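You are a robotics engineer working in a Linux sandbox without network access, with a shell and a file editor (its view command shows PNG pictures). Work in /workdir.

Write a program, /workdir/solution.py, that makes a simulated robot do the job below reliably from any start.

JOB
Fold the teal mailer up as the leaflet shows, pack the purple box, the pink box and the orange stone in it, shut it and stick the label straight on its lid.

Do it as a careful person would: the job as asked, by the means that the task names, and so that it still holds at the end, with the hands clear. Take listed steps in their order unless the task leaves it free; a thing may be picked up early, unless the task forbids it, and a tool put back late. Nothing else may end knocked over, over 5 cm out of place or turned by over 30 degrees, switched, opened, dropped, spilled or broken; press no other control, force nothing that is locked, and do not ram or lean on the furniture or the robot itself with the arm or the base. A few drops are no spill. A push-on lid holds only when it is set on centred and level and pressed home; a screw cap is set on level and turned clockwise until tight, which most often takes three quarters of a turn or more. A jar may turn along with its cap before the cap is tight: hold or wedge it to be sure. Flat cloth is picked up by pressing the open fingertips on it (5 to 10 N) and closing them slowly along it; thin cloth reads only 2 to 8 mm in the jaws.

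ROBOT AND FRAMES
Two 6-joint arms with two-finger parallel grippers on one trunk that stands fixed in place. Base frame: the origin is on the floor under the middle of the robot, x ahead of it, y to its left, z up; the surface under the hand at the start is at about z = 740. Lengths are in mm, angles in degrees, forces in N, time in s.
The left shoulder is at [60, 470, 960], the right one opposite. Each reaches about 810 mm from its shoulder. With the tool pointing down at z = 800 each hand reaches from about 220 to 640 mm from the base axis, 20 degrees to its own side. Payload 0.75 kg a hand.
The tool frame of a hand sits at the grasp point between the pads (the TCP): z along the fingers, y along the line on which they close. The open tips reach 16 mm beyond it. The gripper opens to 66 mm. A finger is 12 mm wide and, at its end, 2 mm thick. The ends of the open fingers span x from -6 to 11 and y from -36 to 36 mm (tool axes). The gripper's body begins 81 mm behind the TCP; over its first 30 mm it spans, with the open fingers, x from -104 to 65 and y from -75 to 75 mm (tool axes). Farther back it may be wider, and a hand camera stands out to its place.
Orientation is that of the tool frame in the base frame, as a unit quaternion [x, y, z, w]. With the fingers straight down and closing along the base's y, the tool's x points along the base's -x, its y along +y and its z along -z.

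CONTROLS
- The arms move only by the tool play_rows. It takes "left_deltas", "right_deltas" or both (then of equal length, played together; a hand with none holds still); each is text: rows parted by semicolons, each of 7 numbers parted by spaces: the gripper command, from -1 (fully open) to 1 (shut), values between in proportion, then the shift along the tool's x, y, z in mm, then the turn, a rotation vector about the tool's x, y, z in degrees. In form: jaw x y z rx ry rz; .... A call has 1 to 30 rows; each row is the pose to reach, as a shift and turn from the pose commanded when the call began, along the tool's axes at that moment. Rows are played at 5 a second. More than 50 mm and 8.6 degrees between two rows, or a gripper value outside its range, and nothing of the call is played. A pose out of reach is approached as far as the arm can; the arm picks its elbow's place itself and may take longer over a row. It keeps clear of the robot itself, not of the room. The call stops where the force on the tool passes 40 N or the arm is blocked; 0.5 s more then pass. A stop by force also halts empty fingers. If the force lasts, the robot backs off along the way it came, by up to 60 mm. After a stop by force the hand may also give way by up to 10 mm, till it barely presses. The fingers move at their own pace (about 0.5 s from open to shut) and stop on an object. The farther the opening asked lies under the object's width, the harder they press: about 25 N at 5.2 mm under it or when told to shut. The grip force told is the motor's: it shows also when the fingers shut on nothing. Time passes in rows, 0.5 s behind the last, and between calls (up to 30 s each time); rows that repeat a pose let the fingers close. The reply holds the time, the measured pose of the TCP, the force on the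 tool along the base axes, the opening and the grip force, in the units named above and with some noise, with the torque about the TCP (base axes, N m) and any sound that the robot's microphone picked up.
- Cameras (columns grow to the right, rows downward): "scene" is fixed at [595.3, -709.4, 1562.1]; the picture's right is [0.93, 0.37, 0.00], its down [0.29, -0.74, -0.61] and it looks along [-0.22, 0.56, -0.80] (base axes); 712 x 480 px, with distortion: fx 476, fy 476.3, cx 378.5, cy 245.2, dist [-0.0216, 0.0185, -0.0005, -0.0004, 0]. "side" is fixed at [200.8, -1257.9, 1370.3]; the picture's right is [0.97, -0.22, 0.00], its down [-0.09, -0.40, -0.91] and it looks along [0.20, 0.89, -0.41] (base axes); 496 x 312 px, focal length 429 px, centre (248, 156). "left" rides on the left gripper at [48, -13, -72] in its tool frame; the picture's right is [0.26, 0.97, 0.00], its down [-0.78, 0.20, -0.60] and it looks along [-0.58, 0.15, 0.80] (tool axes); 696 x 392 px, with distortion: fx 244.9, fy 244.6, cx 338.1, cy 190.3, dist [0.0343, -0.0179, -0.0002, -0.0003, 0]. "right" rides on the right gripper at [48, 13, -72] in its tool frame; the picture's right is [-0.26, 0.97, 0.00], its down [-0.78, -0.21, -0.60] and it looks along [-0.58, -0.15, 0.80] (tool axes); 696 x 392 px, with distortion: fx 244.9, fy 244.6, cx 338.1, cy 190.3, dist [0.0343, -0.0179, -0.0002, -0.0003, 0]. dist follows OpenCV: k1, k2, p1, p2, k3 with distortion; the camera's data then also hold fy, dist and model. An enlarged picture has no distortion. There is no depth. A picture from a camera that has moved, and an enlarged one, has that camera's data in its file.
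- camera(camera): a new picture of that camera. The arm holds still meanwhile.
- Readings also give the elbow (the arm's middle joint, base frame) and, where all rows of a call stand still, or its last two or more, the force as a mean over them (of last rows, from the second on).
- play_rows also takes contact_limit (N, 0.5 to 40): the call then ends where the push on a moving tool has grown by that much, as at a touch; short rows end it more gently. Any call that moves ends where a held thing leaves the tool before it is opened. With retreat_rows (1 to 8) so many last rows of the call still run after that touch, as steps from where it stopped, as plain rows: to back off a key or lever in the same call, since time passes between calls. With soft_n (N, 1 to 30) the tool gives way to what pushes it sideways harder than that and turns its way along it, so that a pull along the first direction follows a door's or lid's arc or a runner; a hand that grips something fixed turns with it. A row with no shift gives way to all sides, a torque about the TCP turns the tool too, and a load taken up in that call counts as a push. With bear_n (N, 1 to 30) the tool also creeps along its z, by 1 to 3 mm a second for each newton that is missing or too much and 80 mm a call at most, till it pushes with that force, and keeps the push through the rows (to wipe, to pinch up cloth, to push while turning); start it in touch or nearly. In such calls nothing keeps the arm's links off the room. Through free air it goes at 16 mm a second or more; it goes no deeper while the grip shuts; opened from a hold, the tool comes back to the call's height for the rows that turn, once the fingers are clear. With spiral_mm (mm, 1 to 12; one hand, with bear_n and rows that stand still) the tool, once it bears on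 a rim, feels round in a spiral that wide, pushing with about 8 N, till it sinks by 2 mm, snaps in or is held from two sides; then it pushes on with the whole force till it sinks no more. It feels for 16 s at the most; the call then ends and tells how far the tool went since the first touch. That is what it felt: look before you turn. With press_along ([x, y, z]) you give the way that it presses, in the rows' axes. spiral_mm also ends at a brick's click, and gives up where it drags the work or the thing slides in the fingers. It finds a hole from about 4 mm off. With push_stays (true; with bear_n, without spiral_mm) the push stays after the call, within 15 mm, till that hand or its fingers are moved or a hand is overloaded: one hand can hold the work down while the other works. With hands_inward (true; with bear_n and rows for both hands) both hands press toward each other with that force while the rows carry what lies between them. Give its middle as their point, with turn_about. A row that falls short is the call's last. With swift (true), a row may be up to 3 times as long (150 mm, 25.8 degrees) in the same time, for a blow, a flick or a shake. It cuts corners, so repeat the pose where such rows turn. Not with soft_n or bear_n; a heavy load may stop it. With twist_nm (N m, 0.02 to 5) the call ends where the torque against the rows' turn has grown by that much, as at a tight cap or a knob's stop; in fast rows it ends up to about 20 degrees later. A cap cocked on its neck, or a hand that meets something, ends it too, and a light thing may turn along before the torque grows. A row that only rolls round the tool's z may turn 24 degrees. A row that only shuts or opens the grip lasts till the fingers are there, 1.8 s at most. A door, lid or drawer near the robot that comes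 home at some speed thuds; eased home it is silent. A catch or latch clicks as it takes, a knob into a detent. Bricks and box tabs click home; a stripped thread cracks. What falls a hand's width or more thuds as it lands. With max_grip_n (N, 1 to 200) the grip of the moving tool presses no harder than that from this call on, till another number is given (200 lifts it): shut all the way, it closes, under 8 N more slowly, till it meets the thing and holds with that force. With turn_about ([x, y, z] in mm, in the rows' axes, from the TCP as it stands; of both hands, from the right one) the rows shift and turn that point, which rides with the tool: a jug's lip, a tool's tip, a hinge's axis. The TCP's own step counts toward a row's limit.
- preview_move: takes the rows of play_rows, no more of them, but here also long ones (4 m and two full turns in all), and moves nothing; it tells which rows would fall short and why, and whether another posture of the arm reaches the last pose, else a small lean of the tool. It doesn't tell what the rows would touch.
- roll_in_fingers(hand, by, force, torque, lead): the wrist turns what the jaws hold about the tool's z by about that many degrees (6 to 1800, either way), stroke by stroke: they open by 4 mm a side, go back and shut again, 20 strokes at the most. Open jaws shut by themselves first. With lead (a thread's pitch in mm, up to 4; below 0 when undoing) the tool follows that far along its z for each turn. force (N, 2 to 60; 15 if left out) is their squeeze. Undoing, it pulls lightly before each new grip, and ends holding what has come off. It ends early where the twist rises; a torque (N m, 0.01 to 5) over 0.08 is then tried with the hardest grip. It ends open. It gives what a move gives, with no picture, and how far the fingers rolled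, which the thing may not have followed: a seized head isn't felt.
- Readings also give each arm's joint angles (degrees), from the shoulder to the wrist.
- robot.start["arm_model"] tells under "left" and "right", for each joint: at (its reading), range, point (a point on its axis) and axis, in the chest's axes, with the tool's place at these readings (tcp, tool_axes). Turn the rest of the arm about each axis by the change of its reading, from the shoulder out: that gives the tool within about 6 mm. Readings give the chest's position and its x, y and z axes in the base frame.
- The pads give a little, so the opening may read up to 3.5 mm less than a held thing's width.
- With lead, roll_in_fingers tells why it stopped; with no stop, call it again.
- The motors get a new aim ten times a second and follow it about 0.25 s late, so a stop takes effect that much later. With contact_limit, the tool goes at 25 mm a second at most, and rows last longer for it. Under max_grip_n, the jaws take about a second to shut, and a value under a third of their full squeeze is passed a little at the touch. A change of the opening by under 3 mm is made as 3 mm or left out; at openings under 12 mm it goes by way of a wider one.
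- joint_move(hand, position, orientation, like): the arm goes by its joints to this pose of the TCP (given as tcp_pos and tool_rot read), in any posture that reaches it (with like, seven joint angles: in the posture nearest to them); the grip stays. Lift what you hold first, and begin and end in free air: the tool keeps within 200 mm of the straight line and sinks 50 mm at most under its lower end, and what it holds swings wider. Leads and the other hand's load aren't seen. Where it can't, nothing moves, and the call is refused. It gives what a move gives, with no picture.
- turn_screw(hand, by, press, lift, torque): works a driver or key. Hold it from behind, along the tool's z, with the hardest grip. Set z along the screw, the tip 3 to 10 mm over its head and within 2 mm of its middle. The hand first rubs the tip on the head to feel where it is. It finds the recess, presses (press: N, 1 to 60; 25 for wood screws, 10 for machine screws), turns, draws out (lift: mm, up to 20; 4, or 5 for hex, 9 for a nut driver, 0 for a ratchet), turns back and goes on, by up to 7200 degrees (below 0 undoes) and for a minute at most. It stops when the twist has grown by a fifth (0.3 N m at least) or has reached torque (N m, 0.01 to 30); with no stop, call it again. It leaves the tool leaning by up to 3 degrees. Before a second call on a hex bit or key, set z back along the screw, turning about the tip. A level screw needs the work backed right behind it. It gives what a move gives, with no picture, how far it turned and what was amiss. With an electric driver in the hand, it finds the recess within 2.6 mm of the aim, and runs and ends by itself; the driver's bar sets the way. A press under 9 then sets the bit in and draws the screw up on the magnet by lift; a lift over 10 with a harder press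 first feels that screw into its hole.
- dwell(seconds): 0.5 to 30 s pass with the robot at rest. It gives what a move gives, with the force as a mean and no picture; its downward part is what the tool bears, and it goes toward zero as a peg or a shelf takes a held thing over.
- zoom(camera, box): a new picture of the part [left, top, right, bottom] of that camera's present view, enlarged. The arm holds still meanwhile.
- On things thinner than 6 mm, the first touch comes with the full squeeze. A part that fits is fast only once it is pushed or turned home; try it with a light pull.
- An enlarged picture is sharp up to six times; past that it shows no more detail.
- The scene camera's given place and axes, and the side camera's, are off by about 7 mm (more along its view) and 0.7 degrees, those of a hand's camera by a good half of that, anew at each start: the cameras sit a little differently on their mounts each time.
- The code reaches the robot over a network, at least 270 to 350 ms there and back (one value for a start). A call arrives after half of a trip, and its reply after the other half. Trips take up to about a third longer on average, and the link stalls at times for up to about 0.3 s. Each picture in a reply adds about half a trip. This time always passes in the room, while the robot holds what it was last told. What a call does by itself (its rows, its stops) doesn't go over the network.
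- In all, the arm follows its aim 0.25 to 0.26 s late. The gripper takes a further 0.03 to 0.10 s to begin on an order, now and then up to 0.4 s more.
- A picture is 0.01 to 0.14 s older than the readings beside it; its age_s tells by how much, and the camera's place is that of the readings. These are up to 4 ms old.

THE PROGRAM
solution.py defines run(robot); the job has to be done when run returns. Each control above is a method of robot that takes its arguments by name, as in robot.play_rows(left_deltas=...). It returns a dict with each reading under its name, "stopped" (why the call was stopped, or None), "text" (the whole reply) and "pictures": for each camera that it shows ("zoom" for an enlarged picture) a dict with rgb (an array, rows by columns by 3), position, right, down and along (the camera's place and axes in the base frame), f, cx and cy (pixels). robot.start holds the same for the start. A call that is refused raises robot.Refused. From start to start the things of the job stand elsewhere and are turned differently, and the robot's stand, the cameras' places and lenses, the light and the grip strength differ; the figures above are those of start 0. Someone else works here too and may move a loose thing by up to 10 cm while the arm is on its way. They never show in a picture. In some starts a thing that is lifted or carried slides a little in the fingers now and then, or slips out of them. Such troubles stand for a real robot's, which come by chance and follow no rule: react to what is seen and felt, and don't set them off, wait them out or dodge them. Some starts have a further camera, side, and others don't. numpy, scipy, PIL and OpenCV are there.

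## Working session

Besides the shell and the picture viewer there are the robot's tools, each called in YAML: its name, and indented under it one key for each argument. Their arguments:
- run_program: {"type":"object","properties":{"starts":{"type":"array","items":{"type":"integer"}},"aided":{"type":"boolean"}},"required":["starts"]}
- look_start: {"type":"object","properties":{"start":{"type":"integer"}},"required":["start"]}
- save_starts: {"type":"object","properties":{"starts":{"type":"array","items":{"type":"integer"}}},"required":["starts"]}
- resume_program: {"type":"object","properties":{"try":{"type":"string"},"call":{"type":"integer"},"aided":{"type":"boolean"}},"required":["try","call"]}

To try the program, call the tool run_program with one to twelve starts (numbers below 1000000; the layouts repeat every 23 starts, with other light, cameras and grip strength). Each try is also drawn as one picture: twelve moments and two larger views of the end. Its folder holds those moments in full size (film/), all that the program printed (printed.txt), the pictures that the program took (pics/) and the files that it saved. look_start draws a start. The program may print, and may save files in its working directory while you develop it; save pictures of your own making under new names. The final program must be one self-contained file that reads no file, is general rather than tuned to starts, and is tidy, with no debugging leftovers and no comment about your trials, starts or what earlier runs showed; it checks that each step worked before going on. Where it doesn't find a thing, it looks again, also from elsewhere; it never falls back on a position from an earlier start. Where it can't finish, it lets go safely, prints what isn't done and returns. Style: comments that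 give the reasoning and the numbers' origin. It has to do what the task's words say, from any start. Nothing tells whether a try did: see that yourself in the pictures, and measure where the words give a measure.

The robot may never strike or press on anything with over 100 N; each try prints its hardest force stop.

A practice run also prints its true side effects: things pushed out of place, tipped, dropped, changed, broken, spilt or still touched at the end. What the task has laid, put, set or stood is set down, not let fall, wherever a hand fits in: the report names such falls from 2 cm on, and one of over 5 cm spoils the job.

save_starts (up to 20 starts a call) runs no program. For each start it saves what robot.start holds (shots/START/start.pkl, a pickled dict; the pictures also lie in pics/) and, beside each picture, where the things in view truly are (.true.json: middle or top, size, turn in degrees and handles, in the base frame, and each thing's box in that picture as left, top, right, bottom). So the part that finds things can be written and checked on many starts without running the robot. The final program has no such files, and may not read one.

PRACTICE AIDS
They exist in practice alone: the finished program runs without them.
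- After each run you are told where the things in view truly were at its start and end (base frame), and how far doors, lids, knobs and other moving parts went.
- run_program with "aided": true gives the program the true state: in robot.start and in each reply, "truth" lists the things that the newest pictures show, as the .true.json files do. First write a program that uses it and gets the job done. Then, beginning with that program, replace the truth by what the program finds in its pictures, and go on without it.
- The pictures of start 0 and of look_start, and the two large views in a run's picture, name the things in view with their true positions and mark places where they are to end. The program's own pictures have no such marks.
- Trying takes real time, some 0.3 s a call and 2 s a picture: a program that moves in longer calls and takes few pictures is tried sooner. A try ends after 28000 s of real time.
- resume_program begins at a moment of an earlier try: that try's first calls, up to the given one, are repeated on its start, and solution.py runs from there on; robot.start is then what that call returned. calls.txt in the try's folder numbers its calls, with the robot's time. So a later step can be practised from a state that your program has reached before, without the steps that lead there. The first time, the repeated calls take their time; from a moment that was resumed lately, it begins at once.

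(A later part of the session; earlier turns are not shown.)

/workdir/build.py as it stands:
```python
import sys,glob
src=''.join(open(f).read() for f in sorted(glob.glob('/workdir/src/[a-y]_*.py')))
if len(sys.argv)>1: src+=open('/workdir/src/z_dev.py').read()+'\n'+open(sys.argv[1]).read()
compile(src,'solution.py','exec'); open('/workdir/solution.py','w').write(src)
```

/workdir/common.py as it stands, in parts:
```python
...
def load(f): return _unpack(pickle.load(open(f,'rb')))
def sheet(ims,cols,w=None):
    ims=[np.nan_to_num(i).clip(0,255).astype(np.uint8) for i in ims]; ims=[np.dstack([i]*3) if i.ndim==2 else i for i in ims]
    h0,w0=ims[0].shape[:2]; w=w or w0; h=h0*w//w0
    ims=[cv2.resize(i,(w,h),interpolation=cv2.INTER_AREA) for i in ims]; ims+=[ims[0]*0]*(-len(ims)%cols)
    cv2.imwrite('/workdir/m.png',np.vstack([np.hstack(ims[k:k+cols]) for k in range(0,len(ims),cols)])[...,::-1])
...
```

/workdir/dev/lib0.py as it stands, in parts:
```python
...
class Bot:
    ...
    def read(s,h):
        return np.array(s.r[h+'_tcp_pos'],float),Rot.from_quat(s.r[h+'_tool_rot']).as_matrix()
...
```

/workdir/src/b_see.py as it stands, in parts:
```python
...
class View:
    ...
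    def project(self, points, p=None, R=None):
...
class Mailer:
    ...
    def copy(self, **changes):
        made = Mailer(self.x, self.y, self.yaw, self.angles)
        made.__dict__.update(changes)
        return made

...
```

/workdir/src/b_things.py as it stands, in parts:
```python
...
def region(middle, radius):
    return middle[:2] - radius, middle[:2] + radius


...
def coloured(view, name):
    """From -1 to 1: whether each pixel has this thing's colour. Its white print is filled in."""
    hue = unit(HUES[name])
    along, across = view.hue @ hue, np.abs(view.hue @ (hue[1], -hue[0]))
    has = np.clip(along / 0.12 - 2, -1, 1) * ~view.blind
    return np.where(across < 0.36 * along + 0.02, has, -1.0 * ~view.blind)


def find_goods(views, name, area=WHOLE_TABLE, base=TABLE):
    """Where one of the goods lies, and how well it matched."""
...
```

```bash
cd /workdir && cat src/i_lid.py src/j_label.py
```

```text
# ---------------------------------------------------------------- packing and shutting

# The three do not fit side by side with room for fingers, so the long box goes across the other two.
# All stay clear of the walls, where the lid's wings and flap come down.
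# name: X and Y in the mailer, the height of what it lies on, the turn of its long side.
BERTHS = {"orange stone": (-28, 4, CARD, 90), "pink box": (37, 4, CARD, 90), "purple box": (3, 4, CARD + 18, 0)}


def berth_of(mailer, name):
    x, y, z, turn = BERTHS[name]
    return Thing(mailer.at(x, y, z + GOODS[name][2] / 2), mailer.yaw + turn, GOODS[name])


def lid_ways(mailer, tag):
    """Ways to take the upright lid from above, just under the flap's crease."""
    Q = mailer.frames()["lid"][0]
    for x, slant, roll in itertools.product((20, 45), (0, 15, 30), (0, 180)):
        R = turned(Q[:, 2] * slant * -TAGS[tag]) @ tool_axes(-Q[:, 1], Q[:, 2]) @ about_z(roll)
        station = (mailer.on("lid", TAGS[tag] * x, 200), R, jaw_for(40))
        yield slant / 8 + x / 10, [backed(station, 85), station]


def wing_ways(mailer, tag):
    """Ways to push a wing round with the shut fingers, from behind the upright lid."""
    s, name = TAGS[tag], "wing " + tag
    for lean, slant, roll in itertools.product((25, 40), (15, 30, 45), range(0, 360, 45)):
        arc = [touching(mailer.folded({name: a}), name, (s * 120, 176), leaning(-mailer.axes[:, 1], np.interp(a, [0, 100], [5, lean]), -s * slant, roll))
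               for a in np.linspace(mailer.angles[name] - 20, peak_of(name), 16)]
        yield 0, [raised(arc[0], 50)] + arc


def steady_ways(mailer, tag):
    """Ways to press the box on the table by the outer edge of a side wall."""
    s = TAGS[tag]
    for lean, roll in itertools.product((20, 30, 40), (0, 180)):
        station = (mailer.at(s * 91, -10, 62.5), leaning(s * mailer.axes[:, 0], lean, 0, roll), SHUT)
        yield abs(lean - 30) / 5, [raised(station, 50), station]


def flap_ways(mailer, tag):
    """Ways to pinch the flap and bend it forward. The lid is left where it stands."""
    Q = mailer.frames()["flap"][0]
    for x, slant, roll, peak in itertools.product((10, 30), (0, 15, 30), (0, 180), (100, 90, 80)):
        R = turned(Q[:, 2] * slant * -TAGS[tag]) @ tool_axes(-Q[:, 1], Q[:, 2]) @ about_z(roll)
        grip = (mailer.on("flap", TAGS[tag] * x, 228), R, jaw_for(40))
        arc = [carried(grip, "flap", mailer, mailer.folded({"flap": a})) for a in np.linspace(mailer.angles["flap"], peak, 9)[1:]]
        yield slant / 8 + (100 - peak), [backed(grip, 60), grip] + arc


def shut_ways(mailer, tag):
    """The near finger bends the flap down and in, so that it passes inside the front wall; the far one takes the lid home."""
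    s, rear = TAGS[tag], mailer.axes[:, 1]
    for x, slant, roll in itertools.product((10, 30), (0, 15, 30), (0, 180)):
        def tips(lid, flap):
            shape = mailer.folded({"lid": lid, "flap": flap})
            return shape.on("flap", s * x, np.interp(lid, [15, 50, 64, 73], [252, 244, 243, 233]), -CARD / 2), shape.on("lid", s * x, 181, -CARD / 2)

        def station(near, far):
            across = unit(far - near)
            R = turned(across * s * slant) @ tool_axes(cross(across, mailer.axes[:, 0]), across) @ about_z(roll)
            return (near + far) / 2 - R[:, 2] * 5 * sind(slant), R, jaw_for(np.linalg.norm(far - near))

        span = 66 * unit(rear + 0.3 * UP)
        stations = [station(tips(*a)[0], tips(*a)[0] + span) for a in ((0, mailer.angles["flap"] - 12), (4, 60), (14, 75), (28, 88), (40, 98))]
        stations += [station(*tips(*a)) for a in ((48, 108), (50, 118), (58, 118), (66, 114), (73, 104))]
        stations += [station(tips(lid, 90)[1] - opening * (rear * cosd(lean) + UP * sind(lean)), tips(lid, 90)[1])
                     for lid, opening, lean in ((81, 44, 12), (90, 50, 8))]
        yield slant / 8, [raised(stations[0], 35)] + stations


class Closer(Folder):
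    def plan_packing(self, mailer):
        """The cost of packing the goods, each with the hand on whose side it lies. It is higher if one has to be moved first."""
        total, packed = 0, []
        for name in BERTHS:
            berth, side = berth_of(mailer, name), side_of(self.things[name])
            ways = list(carry_ways(self.things[name], berth, mailer))
            around = self.around(side, GOODS, [mailer], [])
            around.things += packed
            cost = self.best(side, ways, around, 10)[0]
            if np.isinf(cost):
                cost = 60 + self.best(side, [(cost, stations[2:]) for cost, stations in ways], around, 10)[0]
            total, packed = total + cost, packed + [berth.solid]
        return total

    def pack(self, name):
        """Lay one of the goods in its berth, and see that it is there."""
        berth = berth_of(self.mailer, name)
        self.spot(name)
        if self.plan_shift(name, berth)[2] is None:
            self.put_aside(name, card_points(self.mailer), berth)
        self.shift(name, berth)
        self.locate()
        self.spot(name)
        corners = np.abs(self.mailer.local(self.things[name].solid.points) - (0, 2, 0))
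        if corners[:, 0].max() > 76 or corners[:, 1].max() > 54:
            raise Trouble(f"the {name} does not lie where it should")

    def plan_wing(self, mailer, side):
        name = "wing " + TAG_OF[side]
        return self.pair(side, wing_ways(mailer, TAG_OF[side]), [name], lid_ways(mailer, TAG_OF[other_side(side)]), ["lid", "flap"], swung(mailer, name))

    def fold_wing(self, side):
        """One hand holds the lid while the other folds a wing."""
        name, holder = "wing " + TAG_OF[side], other_side(side)
        _, work, hold = self.staged(lambda mailer: self.plan_wing(mailer, side), f"fold the {name}")
        self.approach(side, work)
        self.take_hold(holder, *hold)
        self.bear_down(holder, 4)
        self.push_round(side, name, work, self.mailer.angles[name] - 20)
        self.mailer = self.mailer.folded({name: rest_after(peak_of(name))})
        self.let_go(holder, 85)
        self.locate(name)
        if self.mailer.angles[name] < 84:
            raise Trouble(f"the {name} has not stayed in")

    def plan_lid(self, mailer, ways):
        """One hand works on the lid while the other presses the box down."""
        return cheapest(self.pair(side, ways(mailer, TAG_OF[side]), branch("lid"), steady_ways(mailer, tag), side_panels(tag) + ["wing " + tag], [mailer])
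                        for side, tag in zip(SIDES, "RL"))

    def steadied(self, ways, purpose):
        side, work, hold = self.staged(lambda mailer: self.plan_lid(mailer, ways), purpose)
        self.approach(side, work)
        self.press(other_side(side), hold)
        return side, work

    def fold_flap(self):
        side, (above, grip, *arc) = self.steadied(flap_ways, "fold the flap")
        self.take_hold(side, above, grip)
        self.go(side, arc, turn=5, free=False)
        self.go(side, arc[-2:3:-1], turn=5, free=False)
        self.let_go(side)
        self.mailer = self.mailer.folded({"flap": rest_after(self.mailer.angles["flap"] + np.linalg.norm(turn_of(arc[-1][1] @ grip[1].T)))})
        self.lift_off(other_side(side))
        self.locate("flap")
        if self.mailer.angles["flap"] < 30:
            raise Trouble("the flap has not stayed bent")

    def shut(self):
        side, (_, *path) = self.steadied(shut_ways, "shut the lid")
        self.go(side, path[:1], step=15)
        for part in (path[1:7], path[7:9], path[9:10], path[10:11], path[11:]):
            self.go(side, part, step=5, turn=3, glide=True, free=False)
        self.go(side, [self.arms[side].pushing(path[-1], -8 * UP)], step=4, free=False)
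        self.go(side, [path[-1], raised(path[-1], 70)], step=10, free=False)
        self.mailer = self.mailer.folded({"lid": 88, "flap": 90})
        self.lift_off(other_side(side))
        self.locate("lid")
        if self.mailer.angles["lid"] < 82:
            raise Trouble("the lid has not stayed shut")


# ---------------------------------------------------------------- the label

TAB = 38                 # its free edge bends up about a line this far in
LID = 59.6               # the shut lid's face above the table
STUCK_AT = 18            # the label's middle along the lid, a little to the right as in the leaflet


def label_station(middle, axes, corner, bend, skew, roll, opening=0.0, depth=0.0):
    """The hand at a front corner of the flat label, with that corner bent up into the plane of the pads.

    The fingers lie in that plane, turned by skew from straight ahead. Open jaws have their lower finger under the flat corner."""
    plane = axes @ turned(vec(-bend, 0, 0))
    under = max(0.0, TAB * sind(bend) + 5 - opening / 2) if opening else 0.0
    tip = middle + axes @ vec(corner * 39, TAB - LABEL[1] / 2, 0) + plane @ vec(0, 16 - TAB + depth, -under)
    return tip, plane @ about_z(-skew) @ tool_axes(vec(0, 1, 0), UP) @ about_z(roll), jaw_for(opening)


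def label_ways(mailer, label):
    """Ways to peel the label off by a corner, which alone frees it, and to lay it on the lid."""
    feeder, lid = (vec(*label.middle[:2], FEED), label.axes), (mailer.at(STUCK_AT, 0, LID + 1), mailer.axes)
    for corner, skew, roll, take, lay in itertools.product((1, -1), (-15, 0, 15, 30, 45, 60, 75), (0, 180), (20, 30, 40, 50, 60), (30, 40, 50)):
        hold = (corner, take, -corner * skew, roll)
        opening, depth = min(66, 2 * TAB * sind(take) + 14), TAB * (1 - cosd(take))
        grip, laid = label_station(*feeder, *hold), label_station(*lid, corner, lay, -corner * skew, roll)
        yield (take + lay + abs(skew - 15)) / 10, [label_station(*feeder, *hold, opening, depth - 45), label_station(*feeder, *hold, opening, depth),
                                                   grip, raised(grip, 90), raised(laid, 100), laid, backed(laid, 40, jaw_for(20))]


def find_stuck_label(views, mailer):
    """Where the white label lies on the teal lid, and how well it matched."""
    def evidence(points):
        return vote([view.seen(-view.card, points + UP * (TABLE + LID + 2)) for view in views])

    pattern = [(-1, oblong(*LABEL / 2 + (8, 3))), (1, oblong(*LABEL / 2)), (0.1, oblong(*LABEL / 2 - 7))]
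    _, place, yaw = match(evidence, [pattern], region(mailer.at(STUCK_AT, 0, 0), 35), mailer.yaw + np.arange(-30, 31, 3), 2)
    score, place, yaw = match(evidence, [pattern], region(place, 4), yaw + np.arange(-3, 3.1, 0.5), 0.5)
    return Thing((*place, TABLE + LID + 1), yaw, (*LABEL, 1)), score


class Labeller(Closer):
    def tack_ways(self, side, mailer):
        """Ways to press the shut fingers on the middle of the label."""
        spot = mailer.at(STUCK_AT, 10, LID + 1)
        home = unit((self.arms[side].points[1] - spot) * (1, 1, 0))
        for heading, lean, roll in itertools.product((0, -40, 40, -80, 80), (10, 25, 40), (0, 90, -90)):
            station = (spot, leaning(about_z(heading) @ home, lean, 0, roll), SHUT)
            yield lean / 8 + abs(heading) / 40, [raised(station, 60), station]

    def plan_label(self, mailer):
        """One hand brings the label; the other tacks it down, or it would stay on the finger."""
        ways = list(label_ways(mailer, self.things["label"]))
        return cheapest(self.pair(side, ways, [*PANELS, "label"], self.tack_ways(other_side(side), mailer), PANELS, [mailer]) for side in SIDES)

    def spot_label(self):
        middle, side = self.things["label"].middle, side_of(self.things["label"])
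        self.park(other_side(side))
        for distance in (230, 330):
            label, score = find_label(self.peer(side, middle, distance), region(middle, 130))
            if score > FOUND:
                self.things.update(label=label, feeder=feeder_of(label))
                return
        raise Trouble("the label is not on its feeder")

    def lay_label(self):
        self.spot_label()
        side, stations, tack = self.staged(self.plan_label, "bring the label")
        _, at, grip, up, over, laid, _ = stations
        helper = other_side(side)
        self.approach(side, stations)
        self.go(side, [at], step=8, settle=True)
        self.go(side, [grip] * 4, step=5, glide=True, max_grip_n=200)
        self.go(side, [raised(grip, 25)], step=3)
        self.go(side, [up], step=8)
        self.travel(side, over)
        # The label slides on the lid until it is pressed, so it can be put straight first.
        for tries_left in (3, 2, 1, 0):
            self.go(side, [raised(laid, 10)], step=15)
            self.go(side, [laid], step=4, settle=True)
            label, score = find_stuck_label([self.peer(helper, tack[1][0], 220, 25)], self.mailer)
            if score < FOUND:
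                raise Trouble("the label has not come along")
            wanted, turn = self.mailer.at(STUCK_AT, 0, LID + 1), wrap(self.mailer.yaw - label.yaw)
            off = self.mailer.local(label.middle) - self.mailer.local(wanted)
            if not tries_left or (abs(off[0]) < 6 and abs(off[1]) < 1.5 and abs(turn) < 1.5):
                break
            self.go(side, [raised(laid, 10)], step=5)
            laid = (wanted + about_z(turn) @ (laid[0] - label.middle), about_z(turn) @ laid[1], SHUT)
        self.press(helper, tack)
        self.go(side, [backed(laid, 0, jaw_for(10))] * 3)
        self.go(side, [backed(laid, 40, jaw_for(10))], step=3)
        self.lift_off(helper)
        self.park(side)
        del self.things["label"]

    def smooth_ways(self, side):
        """Ways to dab the whole label, from the middle outwards. Wiping would drag the light box along."""
        spots = sorted(itertools.product((-41, -21, 0, 21, 41), (-33, 0, 33)), key=lambda spot: (abs(spot[1]), abs(spot[0])))
        for cost, (_, (_, R, _)) in self.tack_ways(side, self.mailer):
            dabs = [(self.mailer.at(STUCK_AT + x, y, LID + 1), R, SHUT) for x, y in spots]
            yield cost + 40 * (1 + R[2, 2]), [raised(dabs[0], 60)] + dabs

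    def smooth(self):
        self.locate()
        _, side, stations = cheapest((cost, side, stations) for side in SIDES
                                     for cost, stations in [self.best(side, self.smooth_ways(side), self.around(side, PANELS, others=[]))])
        if stations is None:
            raise Trouble("the hands have no room to press the label on")
        self.approach(side, stations)
        for dab in stations[1:]:
            pressed = self.arms[side].pushing(dab, -12 * UP)
            self.go(side, [raised(dab, 8), dab, pressed, pressed, pressed], step=8, free=False)
            self.go(side, [dab, raised(dab, 8)], step=8, free=False)
        self.go(side, [raised(dab, 70)])
        self.locate("lid")
        label, score = find_stuck_label([self.peer(side, self.mailer.at(STUCK_AT, 0, LID), 220)], self.mailer)
        if score < FOUND or abs(wrap(label.yaw - self.mailer.yaw)) > 5 or self.mailer.angles["lid"] < 82:
            raise Trouble("the label does not sit straight on the shut lid")
```

```bash
cd /workdir && cat src/z_dev.py; cat x.py; cat ed.py; cat L; cat common.py
```

```text
# ---------------------------------------------------------------- development only
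import pickle, os, sys, time, traceback
np.set_printoptions(precision=1, suppress=True, linewidth=220)
LOG = open('log.txt', 'a', buffering=1)
def log(*a): print(*a, file=LOG)
TN={'front':'front wall','back':'back wall','lid':'lid','flap':'tuck flap'}
for t,w in (('L','left'),('R','right')):
    TN.update({f'front ear {t}':f'{w} front ear',f'back ear {t}':f'{w} back ear',f'outer {t}':f'{w} outer wall',f'top {t}':f'{w} wall top',f'inner {t}':f'{w} inner wall',f'wing {t}':f'{w} lid wing'})
SHORT={k:''.join(w[0] for w in k.split()) if ' ' in k else k[:2] for k in TN}
WATCH=set(); TRACE=set()
def hook(cls,name):
    def deco(f):
        old=getattr(cls,name) if isinstance(cls,type) else globals()[name]
        new=lambda *a,**k: f(old,*a,**k)
        if isinstance(cls,type): setattr(cls,name,new)
        else: globals()[name]=new
    return deco
@hook(Rig,'call')
def _(old,J,name,**k):
    r=old(J,name,**k); J.n=getattr(J,'n',0)+1
    if r.get('stopped') or r.get('heard') or 'out of reach' in r['text']: log('  !',J.n,r.get('stopped'),r.get('heard'),'reach'*('out of reach' in r['text']))
    if 'truth' in r:
        J.truth=getattr(J,'truth',{})
        for t in r['truth']: J.truth[t['name'].replace('teal mailer ','')]=dict(t,n=J.n)
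    return r
def keep(v): return dict({k:getattr(v,k) for k in ('p','R','f','centre','dist','readings')},png=cv2.imencode('.png',v.rgb)[1],white=getattr(v,'white',1.0))
@hook(View,'balance')
def _(old,v,w): v.white=w; old(v,w)
def dump(J,tag,**k):
    if 'DRY' in globals(): return
    os.makedirs('v',exist_ok=True); pickle.dump(dict(_pack(k),truth=getattr(J,'truth',None),n=J.n),open(f'v/{J.n:04d}_{tag}.pkl','wb'))
def _pack(v):
    if isinstance(v,View): return keep(v)
    if type(v).__name__ in globals() and isinstance(globals()[type(v).__name__],type) and type(v).__module__==_pack.__module__: return ('__obj',type(v).__name__,_pack(v.__dict__))
    if isinstance(v,dict): return {k:_pack(x) for k,x in v.items()}
    if type(v) in (list,tuple): return type(v)(_pack(x) for x in v)
    return v
def START0(): return dict(pickle.load(open('/workdir/shots/22/start.pkl','rb')))
def _unpack(v):
    if type(v) is tuple and len(v)==3 and isinstance(v[0],str) and v[0]=='__obj':
        o=globals()[v[1]].__new__(globals()[v[1]]); o.__dict__.update(_unpack(v[2])); return o
    if isinstance(v,dict) and 'png' in v:
        w=View(dict(rgb=cv2.imdecode(v['png'],1),position=v['p'],right=v['R'][:,0],down=v['R'][:,1],along=v['R'][:,2],f=v['f'][0],fy=v['f'][1],cx=v['centre'][0]+.5,cy=v['centre'][1]+.5,dist=v['dist']),v['white']); w.readings=v['readings']; w.fingers=w.readings and finger_mask(Arm(w.readings[0],START0()),w); return w
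    if isinstance(v,dict): return {k:_unpack(x) for k,x in v.items()}
    if type(v) in (list,tuple): return type(v)(_unpack(x) for x in v)
    return v
def save(J,name):
    pickle.dump(_pack({k:v for k,v in J.__dict__.items() if k not in ('robot','reply')}),open(f'ck_{name}.pkl','wb'))
def restore(robot,path):
    J=Job(robot); J.__dict__.update(_unpack(pickle.load(open('/workdir/runs/'+path,'rb')))); return J
def pose(m): return f'({m.x:.0f},{m.y:.0f},{m.yaw:.0f})'
def shape(J):
    T=getattr(J,'truth',{}); out=[]
    for k,a in J.mailer.angles.items():
        t=T.get(TN[k]); t=t['now'] if t and 'now' in t and t['n']>=J.n-6 else None
        if abs(a-J.__dict__.setdefault('told',{}).get(k,0))>3 or (t is not None and abs(t-a)>4): out.append(f"{SHORT[k]}{a:.0f}"+(f"/{t:.0f}" if t is not None else '')); J.told[k]=a
    return ' '.join(out)
def off(J):
    t=getattr(J,'truth',{}).get('teal mailer')
    return f"e({J.mailer.x-t['centre'][0]:.1f},{J.mailer.y-t['centre'][1]:.1f},{wrap(J.mailer.yaw-t['yaw']):.1f})" if t else ''
def snap(J,tag='',centre=None,size=200):
    if 'DRY' in globals(): return
    if not hasattr(J,'scene0'): w=View(J.call('camera',camera='scene')['pictures']['scene']); J.scene0=(w.p,w.R,w.f,w.centre)
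    p,R,f,c=J.scene0; q=((J.mailer.at(0,20,50) if centre is None else centre)-p)@R; u=q[:2]/q[2]*f+c; h=size*f[0]/q[2]
    reply=J.reply; r=J.call('zoom',camera='scene',box=[int(v) for v in (max(0,u[0]-h),max(0,u[1]-h*.7),min(712,u[0]+h),min(480,u[1]+h*.7))]); J.reply=reply
    os.makedirs('s',exist_ok=True); cv2.imwrite(f's/{J.n:04d}_{tag}.png',np.asarray(r['pictures']['zoom']['rgb'])[...,::-1])
def note(J,side,tag):
    a=J.arms[side]; t,R=a.tip(); m=J.mailer
    A,B=sorted((m.local(t+s*R[:,1]*a.opening/2) for s in (1,-1)),key=lambda p:-np.hypot(*p[:2]))
    log('   ',J.n,tag,side[0],'A',A,'B',B,'lag',m.axes.T@(t-a.aim()[0]),'F',(m.axes.T@a.force).round(),'o',a.opening,J.reply.get(side+'_gripper_force'))
@hook(Rig,'go')
def _(old,J,side,*a,**k):
    fr=sys._getframe(2); name=fr.f_code.co_name
    try: old(J,side,*a,**k)
    finally:
        if name in WATCH or name in TRACE: note(J,side,f'{name}{fr.f_lineno-fr.f_code.co_firstlineno}')
    if name in WATCH: snap(J,f'{name}{fr.f_lineno-fr.f_code.co_firstlineno}'); T=getattr(J,'truth',{}); log('        ',{SHORT[k]:round(T[v]['now']) for k,v in TN.items() if v in T and T[v]['n']==J.n and abs(T[v].get('now',0))>3})
FITS=[]
@hook(None,'fit_mailer')
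def _(old,m,views,loose,*a):
    r=old(m,views,loose,*a)
    if loose: FITS.append((m,views,r[2]['good'],r[2]['share']))
    return r
@hook(Surveyor,'locate')
def _(old,J,*creases,**k):
    FITS.clear(); before=J.mailer
    try: old(J,*creases,**k)
    finally:
        if FITS:
            log('   ',J.n,'loc',pose(J.mailer),f'd{np.hypot(before.x-J.mailer.x,before.y-J.mailer.y):.0f}',off(J),' '.join(f'{g}:{s:.2f}' for _,_,g,s in FITS),shape(J))
            dump(J,'loc',before=before,after=J.mailer,views=FITS[0][1],creases=creases)
@hook(Surveyor,'take_stock')
def _(old,J,views):
    r=old(J,views); T=getattr(J,'truth',{}); dump(J,'stock',views=views,mailer=J.mailer)
    log('   ',J.n,'stock',pose(J.mailer),off(J),np.array(J.table).ravel().round(),r,*[f"{n[:4]}{(t.middle-T[n]['centre'])[:2].round()}" if n in T else f'{n[:4]}{t.middle[:2].round()}' for n,t in J.things.items() if n!='feeder']); return r
@hook(Porter,'recognise')
def _(old,J,view,name):
    before=J.things[name]; r=old(J,view,name); t=getattr(J,'truth',{}).get(name); th=J.things[name]; dump(J,'rec',view=view,name=name,before=before)
    if 'DRY' not in globals(): log('   ',J.n,'rec',name,r and round(r),t and ((th.middle-t['centre']).round(1),round(wrap(th.yaw-t['yaw']-90*('stone' in name),180),1)))
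    return r
@hook(Porter,'shift')
def _(old,J,name,berth): log('   ',J.n,'shift',name,J.things[name].middle[:2].round(),'->',berth.middle[:2].round()); old(J,name,berth)
@hook(Porter,'shove')
def _(old,J,name): log('   ',J.n,'shove',name); old(J,name)
@hook(Mover,'carry')
def _(old,J,goal): log('   ',J.n,'carry',pose(J.mailer),'->',pose(goal)); old(J,goal)
@hook(Mover,'take_hold')
def _(old,J,side,*a):
    try: old(J,side,*a)
    finally:
        if 'take_hold' in TRACE or sys._getframe(2).f_code.co_name=='carry': log('   ',J.n,'hold',side,J.mailer.local(J.arms[side].tip()[0]).round(),J.arms[side].opening)
@hook(Mover,'staged')
def _(old,J,plan,purpose,*a):
    costs=[]
    def p(m):
        r=plan(m)
        if m is J.mailer: costs.append(f'{r[0]:.0f}'+(r[1][0] if len(r)>1 and isinstance(r[1],str) else ''))
        return r
    try: return old(J,p,purpose,*a)
    finally: log('   ',J.n,'plan',purpose,*costs)
@hook(None,'find_stuck_label')
def _(old,views,m):
    th,sc=old(views,m); log('    stuck',m.local(th.middle),round(wrap(th.yaw-m.yaw),1),round(sc,2)); dump(JOB,'stuck',views=views,mailer=m); return th,sc
@hook(Labeller,'spot_label')
def _(old,J):
    before=J.things['label']; old(J); t=getattr(J,'truth',{}).get('label'); th=J.things['label']
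    log('   ',J.n,'label',(th.middle-before.middle).round(),t and ((th.middle-t['centre']).round(1),round(wrap(th.yaw-t['yaw']),1)))
@hook(Job,'withdraw')
def _(old,J):
    e=sys.exc_info()[1]
    if e:
        log('  TROUBLE',J.n,e,[f.name for f in traceback.extract_tb(e.__traceback__) if f.name not in ('_','<lambda>','attempt')]); snap(J,'trouble'); J.troubles=getattr(J,'troubles',0)+1
        if J.troubles>=MOST: raise Enough
    old(J)
class Enough(Exception): pass
MOST=99
def dev(robot,start=None,until=99,most=99,watch='',trace=''):
    """start: 'NNN_startN/K' resumes at step K"""
    global JOB,MOST; MOST=most; WATCH.update(watch.split()); TRACE.update(trace.split())
    first=int(start.split('/')[1]) if start else 0
    J=JOB=restore(robot,start.replace('/','/ck_')+'.pkl') if start else Job(robot); J.n=getattr(J,'n',0); J.troubles=0
    if start and 'DRY' not in globals():
        for s,a in J.arms.items(): a.take(robot.start); J.anchor(s)
    try:
        for k,step in list(enumerate(J.steps()))[first:until]:
            save(J,k); log(f'STEP {k} @{J.n} {step[0]} t={J.reply.get("t",0):.0f} cpu={time.process_time():.0f}')
            if not J.attempt(*step): log('GAVE UP'); return J
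        save(J,k+1); log(f'END {k+1} @{J.n}'); J.withdraw()
    except Enough: pass
    except Exception: log(traceback.format_exc()); raise
    return J
def run(robot): dev(robot, most=3)
def sub(f,a,b,n=1):
    import glob; f,=glob.glob(f'/workdir/src/{f}*.py'); s=open(f).read(); assert a in s,(f,a); open(f,'w').write(s.replace(a,b) if n==0 else s.replace(a,b,n))
def between(f,a,b,new):
    """replace from the start of a up to the start of b"""
    import glob; f,=glob.glob(f'/workdir/src/{f}*.py'); s=open(f).read(); i=s.index(a); j=s.index(b,i+1) if b else len(s); open(f,'w').write(s[:i]+new+s[j:])
#!/bin/bash
# last run: log + montage of snaps
d=$(ls -d /workdir/runs/* | tail -1); echo $d; cat $d/log.txt | cut -c1-${W:-330}; tail -5 $d/printed.txt
ls $d/s/*.png >/dev/null 2>&1 && python3 /workdir/mont.py ${1:-4} ${2:-400} $d/s/*.png
import pickle,sys,glob,os,subprocess,time
_cwd=os.getcwd(); os.chdir('/tmp')
exec(compile(''.join(open(f).read() for f in sorted(glob.glob('/workdir/src/[a-z]_*.py'))),'sol','exec')); os.chdir(_cwd); LOG=sys.stdout; DRY=True
T=pickle.load(open('/workdir/truths.pkl','rb'))
def load(f): return _unpack(pickle.load(open(f,'rb')))
def sheet(ims,cols,w=None):
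    ims=[np.nan_to_num(i).clip(0,255).astype(np.uint8) for i in ims]; ims=[np.dstack([i]*3) if i.ndim==2 else i for i in ims]
    h0,w0=ims[0].shape[:2]; w=w or w0; h=h0*w//w0
    ims=[cv2.resize(i,(w,h),interpolation=cv2.INTER_AREA) for i in ims]; ims+=[ims[0]*0]*(-len(ims)%cols)
    cv2.imwrite('/workdir/m.png',np.vstack([np.hstack(ims[k:k+cols]) for k in range(0,len(ims),cols)])[...,::-1])
def drawn(v,m):
    im=v.rgb.copy()
    for n,(R,t) in m.frames().items(): cv2.polylines(im,[np.round(np.clip(v.project(np.c_[PANELS[n][3],np.zeros(len(PANELS[n][3]))]@R.T+t),-2000,2000)*8).astype(np.int32)],True,(255,0,0),1,cv2.LINE_AA,3)
    return im
class Still:
    Refused=RuntimeError; start=pickle.load(open('/workdir/shots/22/start.pkl','rb'))
def ideal():
    J=Job(Still()); J.table=(vec(190,-600),vec(800,500))
    for s,a in J.arms.items():
        a.q=a.q_aim=a.posture(*J.rest(s)[:2],a.postures([J.rest(s)])[0][0])[0]
    return J
def fmt(v): return f"{'--' if np.isinf(v) else int(v):>4}"
ROOMS=pickle.load(open('/workdir/rooms2.pkl','rb'))
def layout(L):
    J=ideal(); t=T[L]; m=t['teal mailer']; J.mailer=Mailer(*m['centre'][:2],m['yaw']); mid,near,far=ROOMS[L]; J.table=(vec(*near),vec(800,far))
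    J.things={n:Thing(t[n]['centre'],t[n]['yaw']+90*('stone' in n),s) for n,s in GOODS.items()}
    l=J.things['label']=Thing((*t['label']['centre'][:2],FEED-3),t['label']['yaw'],(*LABEL,8)); J.things['feeder']=feeder_of(l)
    foot=vec(mid[0]-88,mid[1],TABLE); lf=Thing((*mid,872),-90,(426,200,265))
    lf.solid=Solid([[foot+lf.axes@vec(*c,z) for c in oblong(213,y,188)] for y,z in ((-12,0),(122,268))]); J.things['leaflet']=lf
    return J
def plan_view(J,extra=(),k=0.6):
    im=np.full((int(750*k),int(1300*k),3),255,np.uint8); P=lambda p: np.round(np.c_[(600-p[:,1])*k,(880-p[:,0])*k]).astype(np.int32)
    n,f=J.table; cv2.polylines(im,[P(np.array([n,(n[0],f[1]),f,(f[0],n[1])]))],True,(150,150,150))
    for nm,t in J.things.items(): cv2.polylines(im,[cv2.convexHull(P(t.solid.points))],True,(255,120,0) if nm in GOODS else (0,0,0),2)
    for m in [J.mailer,*extra]:
        for nm,(R,t) in m.frames().items(): cv2.polylines(im,[P(np.c_[PANELS[nm][3],np.zeros(len(PANELS[nm][3]))]@R.T+t)],True,(0,150,150) if m is J.mailer else (0,0,255))
    return im
```

```bash
cd /workdir && ps aux | grep python | cut -c1-160; cat dryall.sh; cat runs/086_start0/log.txt | cut -c1-220; echo; cat runs/086_start1/log.txt | cut -c1-220; echo;  cat runs/086_start22/log.txt | cut -c1-220
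```

```text
agent    11887  0.0  0.0   3660  2388 ?        S    06:56   0:00 xargs -P2 -I{} sh -c OMP_NUM_THREADS=1 OPENBLAS_NUM_THREADS=1 python3 dry.py {} > d/{}.txt 2>&1
agent    12008  0.0  0.1   5260  4104 ?        S    07:09   0:00 sh -c OMP_NUM_THREADS=1 OPENBLAS_NUM_THREADS=1 python3 dry.py 16 > d/16.txt 2>&1
agent    12174  0.0  0.1   5260  4176 ?        S    07:09   0:00 sh -c OMP_NUM_THREADS=1 OPENBLAS_NUM_THREADS=1 python3 dry.py 17 > d/17.txt 2>&1
agent    12184  0.0  0.0   4320  2656 ?        S    07:09   0:00 grep python
#!/bin/bash
mkdir -p /workdir/d; cd /workdir; printf '%s\n' "$@" | xargs -P2 -I{} sh -c 'OMP_NUM_THREADS=1 OPENBLAS_NUM_THREADS=1 python3 dry.py {} > d/{}.txt 2>&1'
STEP 0 @0 finding the things t=0 cpu=0
    20 stock (375,75,-100) e(-6.0,26.0,-2.0) [ 282. -477.  800.  411.] ['orange stone', 'purple box'] pink[-21.  41.] labe[ 2. 35.] leaf[ 716. -298.]
    50 stock (382,41,-98) e(0.9,-7.7,-0.1) [ 282. -547.  800.  393.] [] oran[ -4. -11.] pink[-4. -8.] purp[ 4. -6.] labe[-4. -9.] leaf[ 744. -330.]
STEP 1 @50 lifting the blank's first edge t=133 cpu=15
    50 plan lift the back ear L 18l
    61 loc (383,41,-98) d1 e(1.4,-5.8,-1.1) 502:0.97 beL14/13
    61 plan fold the back ear L 2l
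    64 rec purple box 1 (array([ 2.6, -5.1,  0. ]), np.float64(-1.5))
    64 shift purple box [583. 194.] -> [617. 283.]
    66 rec purple box 23 (array([24.4,  2.1,  0. ]), np.float64(-1.5))
    68 rec purple box None (array([24.4,  2.1,  0. ]), np.float64(-1.5))
    70 rec purple box 24 (array([ 2.9, -4.4,  0. ]), np.float64(0.0))
    72 rec purple box None (array([ 2.9, -4.4,  0. ]), np.float64(0.0))
    74 rec purple box 2 (array([ 2.3, -5. ,  0. ]), np.float64(-1.5))
    76 rec purple box None (array([ 2.3, -5. ,  0. ]), np.float64(-1.5))
    78 rec purple box 1 (array([ 1.7, -4.9,  0. ]), np.float64(-1.5))
    80 rec purple box None (array([ 1.7, -4.9,  0. ]), np.float64(-1.5))
    82 rec purple box 0 (array([ 1.6, -4.8,  0. ]), np.float64(-1.5))
  TROUBLE 82 the hands get no hold of the purple box ['make_handle', 'crease', 'clear', 'put_aside', 'shift']
    90 loc (383,41,-98) d1 e(1.3,-6.4,-1.1) 506:0.97 
    90 plan lift the back ear R 50r
    106 loc (386,45,-99) d5 e(1.7,-6.5,-0.3) 512:0.98 beR9/9
    106 plan fold the back ear R 1r
    120 loc (386,46,-99) d1 e(1.6,-7.0,-0.3) 522:1.00 beR84/81
STEP 2 @120 folding the front t=0 cpu=25
    120 carry (386,46,-99) -> (405,60,-102)
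    123 rec purple box 1 (array([ 2.2, -6.1,  0. ]), np.float64(-1.5))
    123 shift purple box [582. 193.] -> [617. 283.]
    125 rec purple box None (array([ 2.2, -6.1,  0. ]), np.float64(-1.5))
    127 rec purple box 2 (array([ 1.4, -4.8,  0. ]), np.float64(-1.5))
    129 rec purple box None (array([ 1.4, -4.8,  0. ]), np.float64(-1.5))
    131 rec purple box 1 (array([ 2. , -5.6,  0. ]), np.float64(-1.5))
    133 rec purple box None (array([ 2. , -5.6,  0. ]), np.float64(-1.5))
    135 rec purple box 1 (array([ 1.9, -5. ,  0. ]), np.float64(-1.5))
    137 rec purple box None (array([ 1.9, -5. ,  0. ]), np.float64(-1.5))
    139 rec purple box 0 (array([ 1.8, -5.1,  0. ]), np.float64(-1.5))
    141 rec purple box None (array([ 1.8, -5.1,  0. ]), np.float64(-1.5))
    143 rec purple box 0 (array([ 1.7, -5.2,  0. ]), np.float64(-1.5))
    143 plan lift the front infl
  TROUBLE 143 the hands get no hold of the purple box ['crease', 'staged', 'carry', 'clear', 'put_aside', 'shift']
    150 loc (386,46,-99) d0 e(1.6,-6.6,-0.3) 521:0.98 
    150 carry (386,46,-99) -> (405,60,-102)
    153 rec purple box 1 (array([ 2.3, -5.8,  0. ]), np.float64(-1.5))
    153 shift purple box [582. 193.] -> [617. 283.]
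    155 rec purple box None (array([ 2.3, -5.8,  0. ]), np.float64(-1.5))
    157 rec purple box 1 (array([ 1.5, -5.2,  0. ]), np.float64(-1.5))
    159 rec purple box None (array([ 1.5, -5.2,  0. ]), np.float64(-1.5))
    161 rec purple box 1 (array([ 2.1, -4.6,  0. ]), np.float64(-1.5))
    163 rec purple box None (array([ 2.1, -4.6,  0. ]), np.float64(-1.5))
    165 rec purple box 1 (array([ 0.8, -4.5,  0. ]), np.float64(-1.5))
    167 rec purple box None (array([ 0.8, -4.5,  0. ]), np.float64(-1.5))
    169 rec purple box 1 (array([ 2.1, -4.6,  0. ]), np.float64(-1.5))
    171 rec purple box None (array([ 2.1, -4.6,  0. ]), np.float64(-1.5))
    173 rec purple box 0 (array([ 2. , -4.7,  0. ]), np.float64(-1.5))
    173 plan lift the front infl
  TROUBLE 173 the hands get no hold of the purple box ['crease', 'staged', 'carry', 'clear', 'put_aside', 'shift']

STEP 0 @0 finding the things t=0 cpu=0
    20 stock (340,25,-60) e(-11.0,-5.0,-2.0) [ 218. -491.  800.  445.] [] oran[-13.  -9.] pink[-16.  -9.] purp[-2. -4.] labe[-12.  -9.] leaf[ 696. -251.]
    50 stock (354,33,-58) e(2.8,3.4,0.3) [ 234. -491.  800.  449.] [] oran[ 5. -1.] pink[ 5. -4.] purp[0. 3.] labe[ 8. -0.] leaf[ 712. -240.]
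STEP 1 @50 lifting the blank's first edge t=134 cpu=14
    50 plan lift the front 16l
    62 loc (356,33,-58) d2 e(4.6,3.1,0.7) 578:0.99 fr12/12
    62 plan fold the front 15r
    76 loc (354,34,-58) d2 e(3.3,3.1,0.7) 582:0.99 
  TROUBLE 76 the front has not stayed up ['make_handle', 'crease']
    86 loc (355,33,-58) d1 e(4.1,2.0,0.7) 582:0.98 
    86 plan lift the back ear L 6l
    101 loc (360,28,-59) d7 e(3.8,4.0,0.4) 579:1.00 beL16/15
    101 plan fold the back ear L 4l
    115 loc (359,28,-58) d1 e(3.1,3.6,0.6) 576:0.99 beL85/84
STEP 2 @115 folding the front t=0 cpu=22
    115 plan fold the front 29r
    118 rec orange stone 7 (array([9.3, 4. , 0. ]), np.float64(2.0))
    118 shift orange stone [ 323. -214.] -> [ 419. -411.]
    120 rec orange stone 2 (array([8.5, 2.7, 0. ]), np.float64(2.0))
  ! 126 stopped in row 5 (right hand): the held thing left the tool; the commanded pose is now the measured one None 
  TROUBLE 128 the right arm stopped short: stopped in row 5 (right hand): the held thing left the tool; the commanded pose is now the measured one ['crease', 'clear', 'put_aside', 'shift', 'go', 'play', 'send']
    135 loc (360,27,-59) d0 e(3.5,3.5,0.4) 578:0.99 
    135 plan fold the front 30r
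    138 rec orange stone 4 (array([8.4, 4.4, 0. ]), np.float64(1.5))
    138 shift orange stone [ 322. -214.] -> [ 419. -411.]
    140 rec orange stone 2 (array([8.3, 2.4, 0. ]), np.float64(1.5))
    165 loc (360,27,-59) d1 e(4.4,4.2,0.4) 644:0.99 fr71/71
STEP 3 @165 folding the front ear L t=0 cpu=31
    165 plan fold the front ear L 12l
    181 loc (361,29,-59) d2 e(4.2,3.9,0.4) 634:0.98 feL86/88
STEP 4 @181 folding the front ear R t=0 cpu=32
    181 carry (361,29,-59) -> (380,150,-102)
    184 rec purple box 2 (array([1.2, 5.4, 0. ]), np.float64(1.0))
    184 shift purple box [396. 367.] -> [394. 414.]
    186 rec purple box 4 (array([4.6, 3.4, 0. ]), np.float64(0.5))
    202 hold left [-93.  81.  31.] 2.0
    208 loc (377,154,-101) d5 e(3.0,4.3,0.6) 622:0.94 
    208 plan fold the front ear R 81r 21r
    225 loc (376,152,-102) d2 e(2.6,3.4,0.9) 617:0.92 beL89 feR85/84
STEP 5 @225 folding the back ear L t=0 cpu=41
STEP 6 @225 folding the back ear R t=0 cpu=41
    225 plan fold the back ear R 14r
    244 loc (374,152,-101) d1 e(1.3,3.4,1.3) 607:0.90 beL90/84 beR92/87
STEP 7 @244 folding the outer L t=0 cpu=42
    244 plan fold the outer L 7l
    247 rec purple box 4 (array([1.6, 5. , 0. ]), np.float64(0.5))
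    247 shift purple box [391. 415.] -> [569. 389.]
    249 rec purple box None (array([1.6, 5. , 0. ]), np.float64(0.5))
    251 rec purple box 0 (array([1.5, 4.9, 0. ]), np.float64(0.5))
    253 rec purple box 11 (array([12.7,  5. ,  0. ]), np.float64(0.5))
  TROUBLE 257 the purple box is not in the jaws ['crease', 'clear', 'put_aside', 'shift']

STEP 0 @0 finding the things t=0 cpu=0
    20 stock (350,-25,-92) e(-2.0,-3.0,0.0) [ 186. -577.  800.  343.] [] oran[4. 6.] pink[-2.  3.] purp[ 4. -8.] labe[4. 2.] leaf[ 644. -324.]
    50 stock (351,-22,-91) e(-0.5,-0.0,0.6) [ 186. -594.  800.  354.] [] oran[ 1. -5.] pink[-0. -5.] purp[1. 5.] labe[ 0. -6.] leaf[ 648. -339.]
STEP 1 @50 lifting the blank's first edge t=135 cpu=15
    50 plan lift the back ear R 18r
    65 loc (355,-17,-92) d6 e(0.2,-0.0,0.4) 505:0.94 beR10/10
    65 plan fold the back ear R 2r
    80 loc (355,-16,-92) d1 e(0.1,-0.4,0.3) 525:0.95 beR85/82
STEP 2 @80 folding the front t=0 cpu=18
    80 carry (355,-16,-92) -> (380,30,-78)
    86 hold right [91. 82. 35.] 1.8
    92 loc (382,34,-79) d5 e(0.8,0.3,0.2) 521:0.93 
    92 plan lift the front 100l 29l
    105 loc (382,31,-77) d3 e(0.1,0.3,-0.1) 508:0.92 fr10/12 beR86/81
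    105 plan fold the front 27r
    119 loc (382,32,-77) d1 e(0.6,-0.3,0.1) 533:0.89 fr70/69 beR86/81
STEP 3 @119 folding the front ear L t=0 cpu=28
    119 plan fold the front ear L 12l
    138 loc (384,32,-77) d3 e(0.4,0.6,-0.3) 542:0.87 feL87/86 beR86/81
STEP 4 @138 folding the front ear R t=0 cpu=29
    138 plan fold the front ear R 26r
  TROUBLE 145 the left hand cannot reach [313.  77. 780.] ['crease', 'go', 'joint_path']
    156 loc (384,31,-77) d0 e(-0.0,0.4,-0.3) 546:0.92 beR86/81
    156 plan fold the front ear R 27r
    174 loc (384,31,-78) d1 e(0.6,-0.1,-0.1) 525:0.94 feR86/82
STEP 5 @174 folding the back ear L t=0 cpu=31
    174 plan fold the back ear L 1l
    177 rec purple box 3 (array([1.6, 3.4, 0. ]), np.float64(0.5))
    177 shift purple box [483. 245.] -> [596. 286.]
    179 rec purple box 5 (array([5.3, 4. , 0. ]), np.float64(-1.0))
    207 loc (389,28,-79) d6 e(0.1,-0.3,-0.3) 536:0.91 beL88/83 feR86/82 beR86/81
STEP 6 @207 folding the back ear R t=0 cpu=35
STEP 7 @207 folding the outer L t=0 cpu=35
    207 plan fold the outer L 1l
    226 loc (395,21,-81) d9 e(-0.2,0.0,0.4) 534:0.90 oL34/34 feR86/82 beR86/81
STEP 8 @226 folding the outer R t=0 cpu=36
    226 plan fold the outer R 0r
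    245 loc (400,25,-80) d6 e(-0.1,-1.0,0.0) 536:0.84 feR86/82 beR86/81
  TROUBLE 245 the outer R has not stayed up ['crease']
    254 loc (400,26,-80) d1 e(-0.3,-0.4,-0.1) 532:0.90 feR86/82 beR85/81
    254 plan fold the outer R 0r
    273 loc (403,25,-80) d3 e(-0.2,-0.1,-0.2) 533:0.90 feR86/81 beR86/81
  TROUBLE 273 the outer R has not stayed up ['crease']
```

```bash
cd /workdir && echo "def run(robot): dev(robot, start='086_start22/8', until=9, most=1, watch='sweep')" > x.py && python3 build.py x.py && ls runs/086_start22
```

```text
calls.txt
ck_0.pkl
ck_1.pkl
ck_2.pkl
ck_3.pkl
ck_4.pkl
ck_5.pkl
ck_6.pkl
ck_7.pkl
ck_8.pkl
film
film.png
log.txt
pics
printed.txt
s
solution.py
v
```

resume_program:
  try: "086_start22"
  call: 226
  aided: true

```text
start 22: the program ran to its end; ended at 707 s after 31 calls; force stops 0; side effects: none; picture: runs/087_start22/film.png
truly, at the start (base frame, mm): teal mailer middle [352.0, -22.0, 741.0], turned -92.0 degrees; purple box middle [481.0, 242.0, 748.0], turned -166.0 degrees; teal mailer inside top [356.0, -22.0, 743.0], turned -92.0 degrees; pink box middle [259.0, -388.0, 748.0], turned -93.0 degrees; orange stone middle [404.0, -512.0, 749.0], turned -100.0 degrees; label middle [342.0, -363.0, 815.0], turned -90.0 degrees; label feeder middle [379.0, -364.0, 777.0], turned -90.0 degrees; teal mailer right inner wall middle [347.0, -209.0, 741.0], turned to 0.0 degrees (shut 90.0, open 0.0); teal mailer front wall middle [271.0, -20.0, 741.0], turned to -0.0 degrees (shut 90.0, open 0.0); teal mailer right wall top middle [348.0, -177.0, 741.0], turned to 0.0 degrees (shut 90.0, open 0.0); teal mailer left front ear middle [275.0, 93.0, 741.0], turned to -0.0 degrees (shut 90.0, open 0.0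); teal mailer left outer wall middle [355.0, 100.0, 741.0], turned to -0.0 degrees (shut 90.0, open 0.0); teal mailer right outer wall middle [349.0, -145.0, 741.0], turned to -0.0 degrees (shut 90.0, open 0.0); teal mailer left wall top middle [356.0, 133.0, 741.0], turned to 0.0 degrees (shut 90.0, open 0.0); teal mailer right front ear middle [269.0, -133.0, 741.0], turned to -0.0 degrees (shut 90.0, open 0.0); teal mailer back wall middle [434.0, -24.0, 741.0], turned to -0.0 degrees (shut 90.0, open 0.0)
truly, at the end (base frame, mm): teal mailer middle [397.0, 25.0, 742.0], turned -80.0 degrees; purple box middle [593.0, 278.0, 748.0], turned -180.0 degrees; teal mailer inside top [400.0, 26.0, 743.0], turned -80.0 degrees; pink box middle [259.0, -388.0, 748.0], turned -93.0 degrees; orange stone middle [404.0, -512.0, 749.0], turned -100.0 degrees; label middle [342.0, -363.0, 815.0], turned -90.0 degrees; label feeder middle [379.0, -364.0, 777.0], turned -90.0 degrees; teal mailer left inner wall middle [368.0, 193.0, 794.0], turned to 1.3 degrees (shut 90.0, open 0.0); teal mailer left wall top middle [372.0, 168.0, 775.0], turned to 1.3 degrees (shut 90.0, open 0.0); teal mailer right inner wall middle [425.0, -141.0, 795.0], turned to 1.4 degrees (shut 90.0, open 0.0); teal mailer left outer wall middle [377.0, 141.0, 758.0], turned to 33.4 degrees (shut 90.0, open 0.0); teal mailer left front ear middle [341.0, 109.0, 775.0], turned to 86.5 degrees (shut 90.0, open 0.0); teal mailer right wall top middle [421.0, -116.0, 776.0], turned to 1.4 degrees (shut 90.0, open 0.0); teal mailer left back ear middle [460.0, 130.0, 764.0], turned to 83.1 degrees (shut 90.0, open 0.0); mailer leaflet middle [655.0, -336.0, 873.0], turned -91.0 degrees; teal mailer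 right front ear middle [372.0, -73.0, 775.0], turned to 81.5 degrees (shut 90.0, open 0.0)
truly, parts that move: teal mailer right inner wall turns from 90 (shut) to 0 (open) degrees: 0 at the start, 0 to 7.5 on the way, 1.4 at the end; teal mailer front wall turns from 90 (shut) to 0 (open) degrees: -0 at the start, -0 to 134.7 on the way, 69.5 at the end; teal mailer right wall top turns from 90 (shut) to 0 (open) degrees: 0 at the start, 0 to 8.5 on the way, 1.4 at the end; teal mailer left front ear turns from 90 (shut) to 0 (open) degrees: -0 at the start, -1.4 to 164.9 on the way, 86.5 at the end; teal mailer left outer wall turns from 90 (shut) to 0 (open) degrees: -0 at the start, -1.6 to 72.8 on the way, 33.4 at the end; teal mailer right outer wall turns from 90 (shut) to 0 (open) degrees: -0 at the start, -0 to 71.7 on the way, 34.4 at the end; teal mailer left wall top turns from 90 (shut) to 0 (open) degrees: 0 at the start, -1.4 to 7.9 on the way, 1.3 at the end; teal mailer right front ear turns from 90 (shut) to 0 (open) degrees: -0 at the start, -1.4 to 155.9 on the way, 81.5 at the end
```

```bash
cd /workdir && ./L 4 450
```

```text
/workdir/runs/087_start22
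STEP 8 @228 folding the outer R t=641 cpu=1
    228 plan fold the outer R 0r
    236 sweep9 l A [ 21.3 -54.8  52.8] B [ 21.4 -53.   52.9] lag [-3.4  0.6 -7.6] F [ 1. -0. -3.] o 1.8 28.8
         {'fr': 79, 'feL': 86, 'oL': 34, 'feR': 82, 'beR': 81}
    238 sweep10 r A [220.5  19.9   0.6] B [177.3  20.6  25.3] lag [ 1.3 -4.7 -3. ] F [  3. -10.   9.] o 49.8 0.1
         {'fr': 79, 'feL': 86, 'oL': 34, 'feR': 82, 'beR': 81}
    240 sweep12 r A [218.1  22.6   1.2] B [174.7  24.7  26.3] lag [12.6  0.  -2.9] F [ 10. -11.  12.] o 50.2 0.7
         {'fr': 79, 'feL': 86, 'oL': 34, 'feR': 82, 'beR': 81}
    242 sweep14 l A [ 22.3 -57.9  32.8] B [ 22.3 -56.1  33.1] lag [-2.4  1.4 -0.7] F [ 1. -1. 15.] o 1.8 28.7
         {'fr': 79, 'feL': 86, 'oL': 33, 'feR': 82, 'beR': 81}
    245 sweep16 r A [113.5  23.6 102.2] B [ 70.1  24.4 127. ] lag [ 3.6 -1.  -6. ] F [ 3. -6.  1.] o 50.0 0.4
         {'fr': 78, 'feL': 86, 'oL': 33, 'feR': 84, 'beR': 81, 'oR': 72, 'tR': 8, 'iR': 7}
    247 sweep20 r A [200.6  21.2 111.4] B [157.2  21.8 136.2] lag [ 0.7 -3.3 -8. ] F [-0.  1. -4.] o 50.0 0.1
         {'fr': 78, 'feL': 86, 'oL': 33, 'feR': 82, 'beR': 81, 'oR': 34}
    253 loc (396,25,-80) d4 e(-0.6,0.1,-0.2) 555:0.85 feR86/82 beR86/81 oR35/34
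END 9 @253
```

```bash
cd /workdir && cat > t3.py <<'E'
exec(open('/workdir/common.py').read())
ims=[]
for f in sys.argv[1:]:
    d=load(f); v=d['view']; n=d['name']; th,sc=find_goods([v],n,region(d['before'].middle,130))
    print(f,sc,th.middle,d['truth'][n]['centre'],v.p)
    im=v.rgb.copy()
    for p in v.project(th.solid.points): cv2.circle(im,tuple(int(x) for x in p),1,(255,0,0),-1)
    ims+=[im,127+127*coloured(v,n)]
sheet(ims,4,450)
E
python3 t3.py runs/086_start0/v/006[468]_rec.pkl runs/086_start1/v/0249_rec.pkl runs/086_start1/v/0253_rec.pkl runs/086_start22/v/0179_rec.pkl
```

```text
runs/086_start0/v/0064_rec.pkl 0.3756559 [582.6 193.9 748. ] [580.0, 199.0, 748.0] [ 492.5  213.5 1000.4]
runs/086_start0/v/0066_rec.pkl 0.25253293 [604.4 201.1 748. ] [580.0, 199.0, 748.0] [532.  160.6 907.2]
runs/086_start0/v/0068_rec.pkl 0.16527764 [683.3 333.4 748. ] [580.0, 199.0, 748.0] [540.8 164.5 897.3]
runs/086_start1/v/0249_rec.pkl 0.24830829 [401.1 415.1 748. ] [389.0, 410.0, 748.0] [346.8 399.2 897.5]
runs/086_start1/v/0253_rec.pkl 0.25186214 [401.7 415.  748. ] [389.0, 410.0, 748.0] [347.2 398.9 897.6]
runs/086_start22/v/0179_rec.pkl 0.36928064 [486.3 246.  748. ] [481.0, 242.0, 748.0] [441.8 223.2 902. ]
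```

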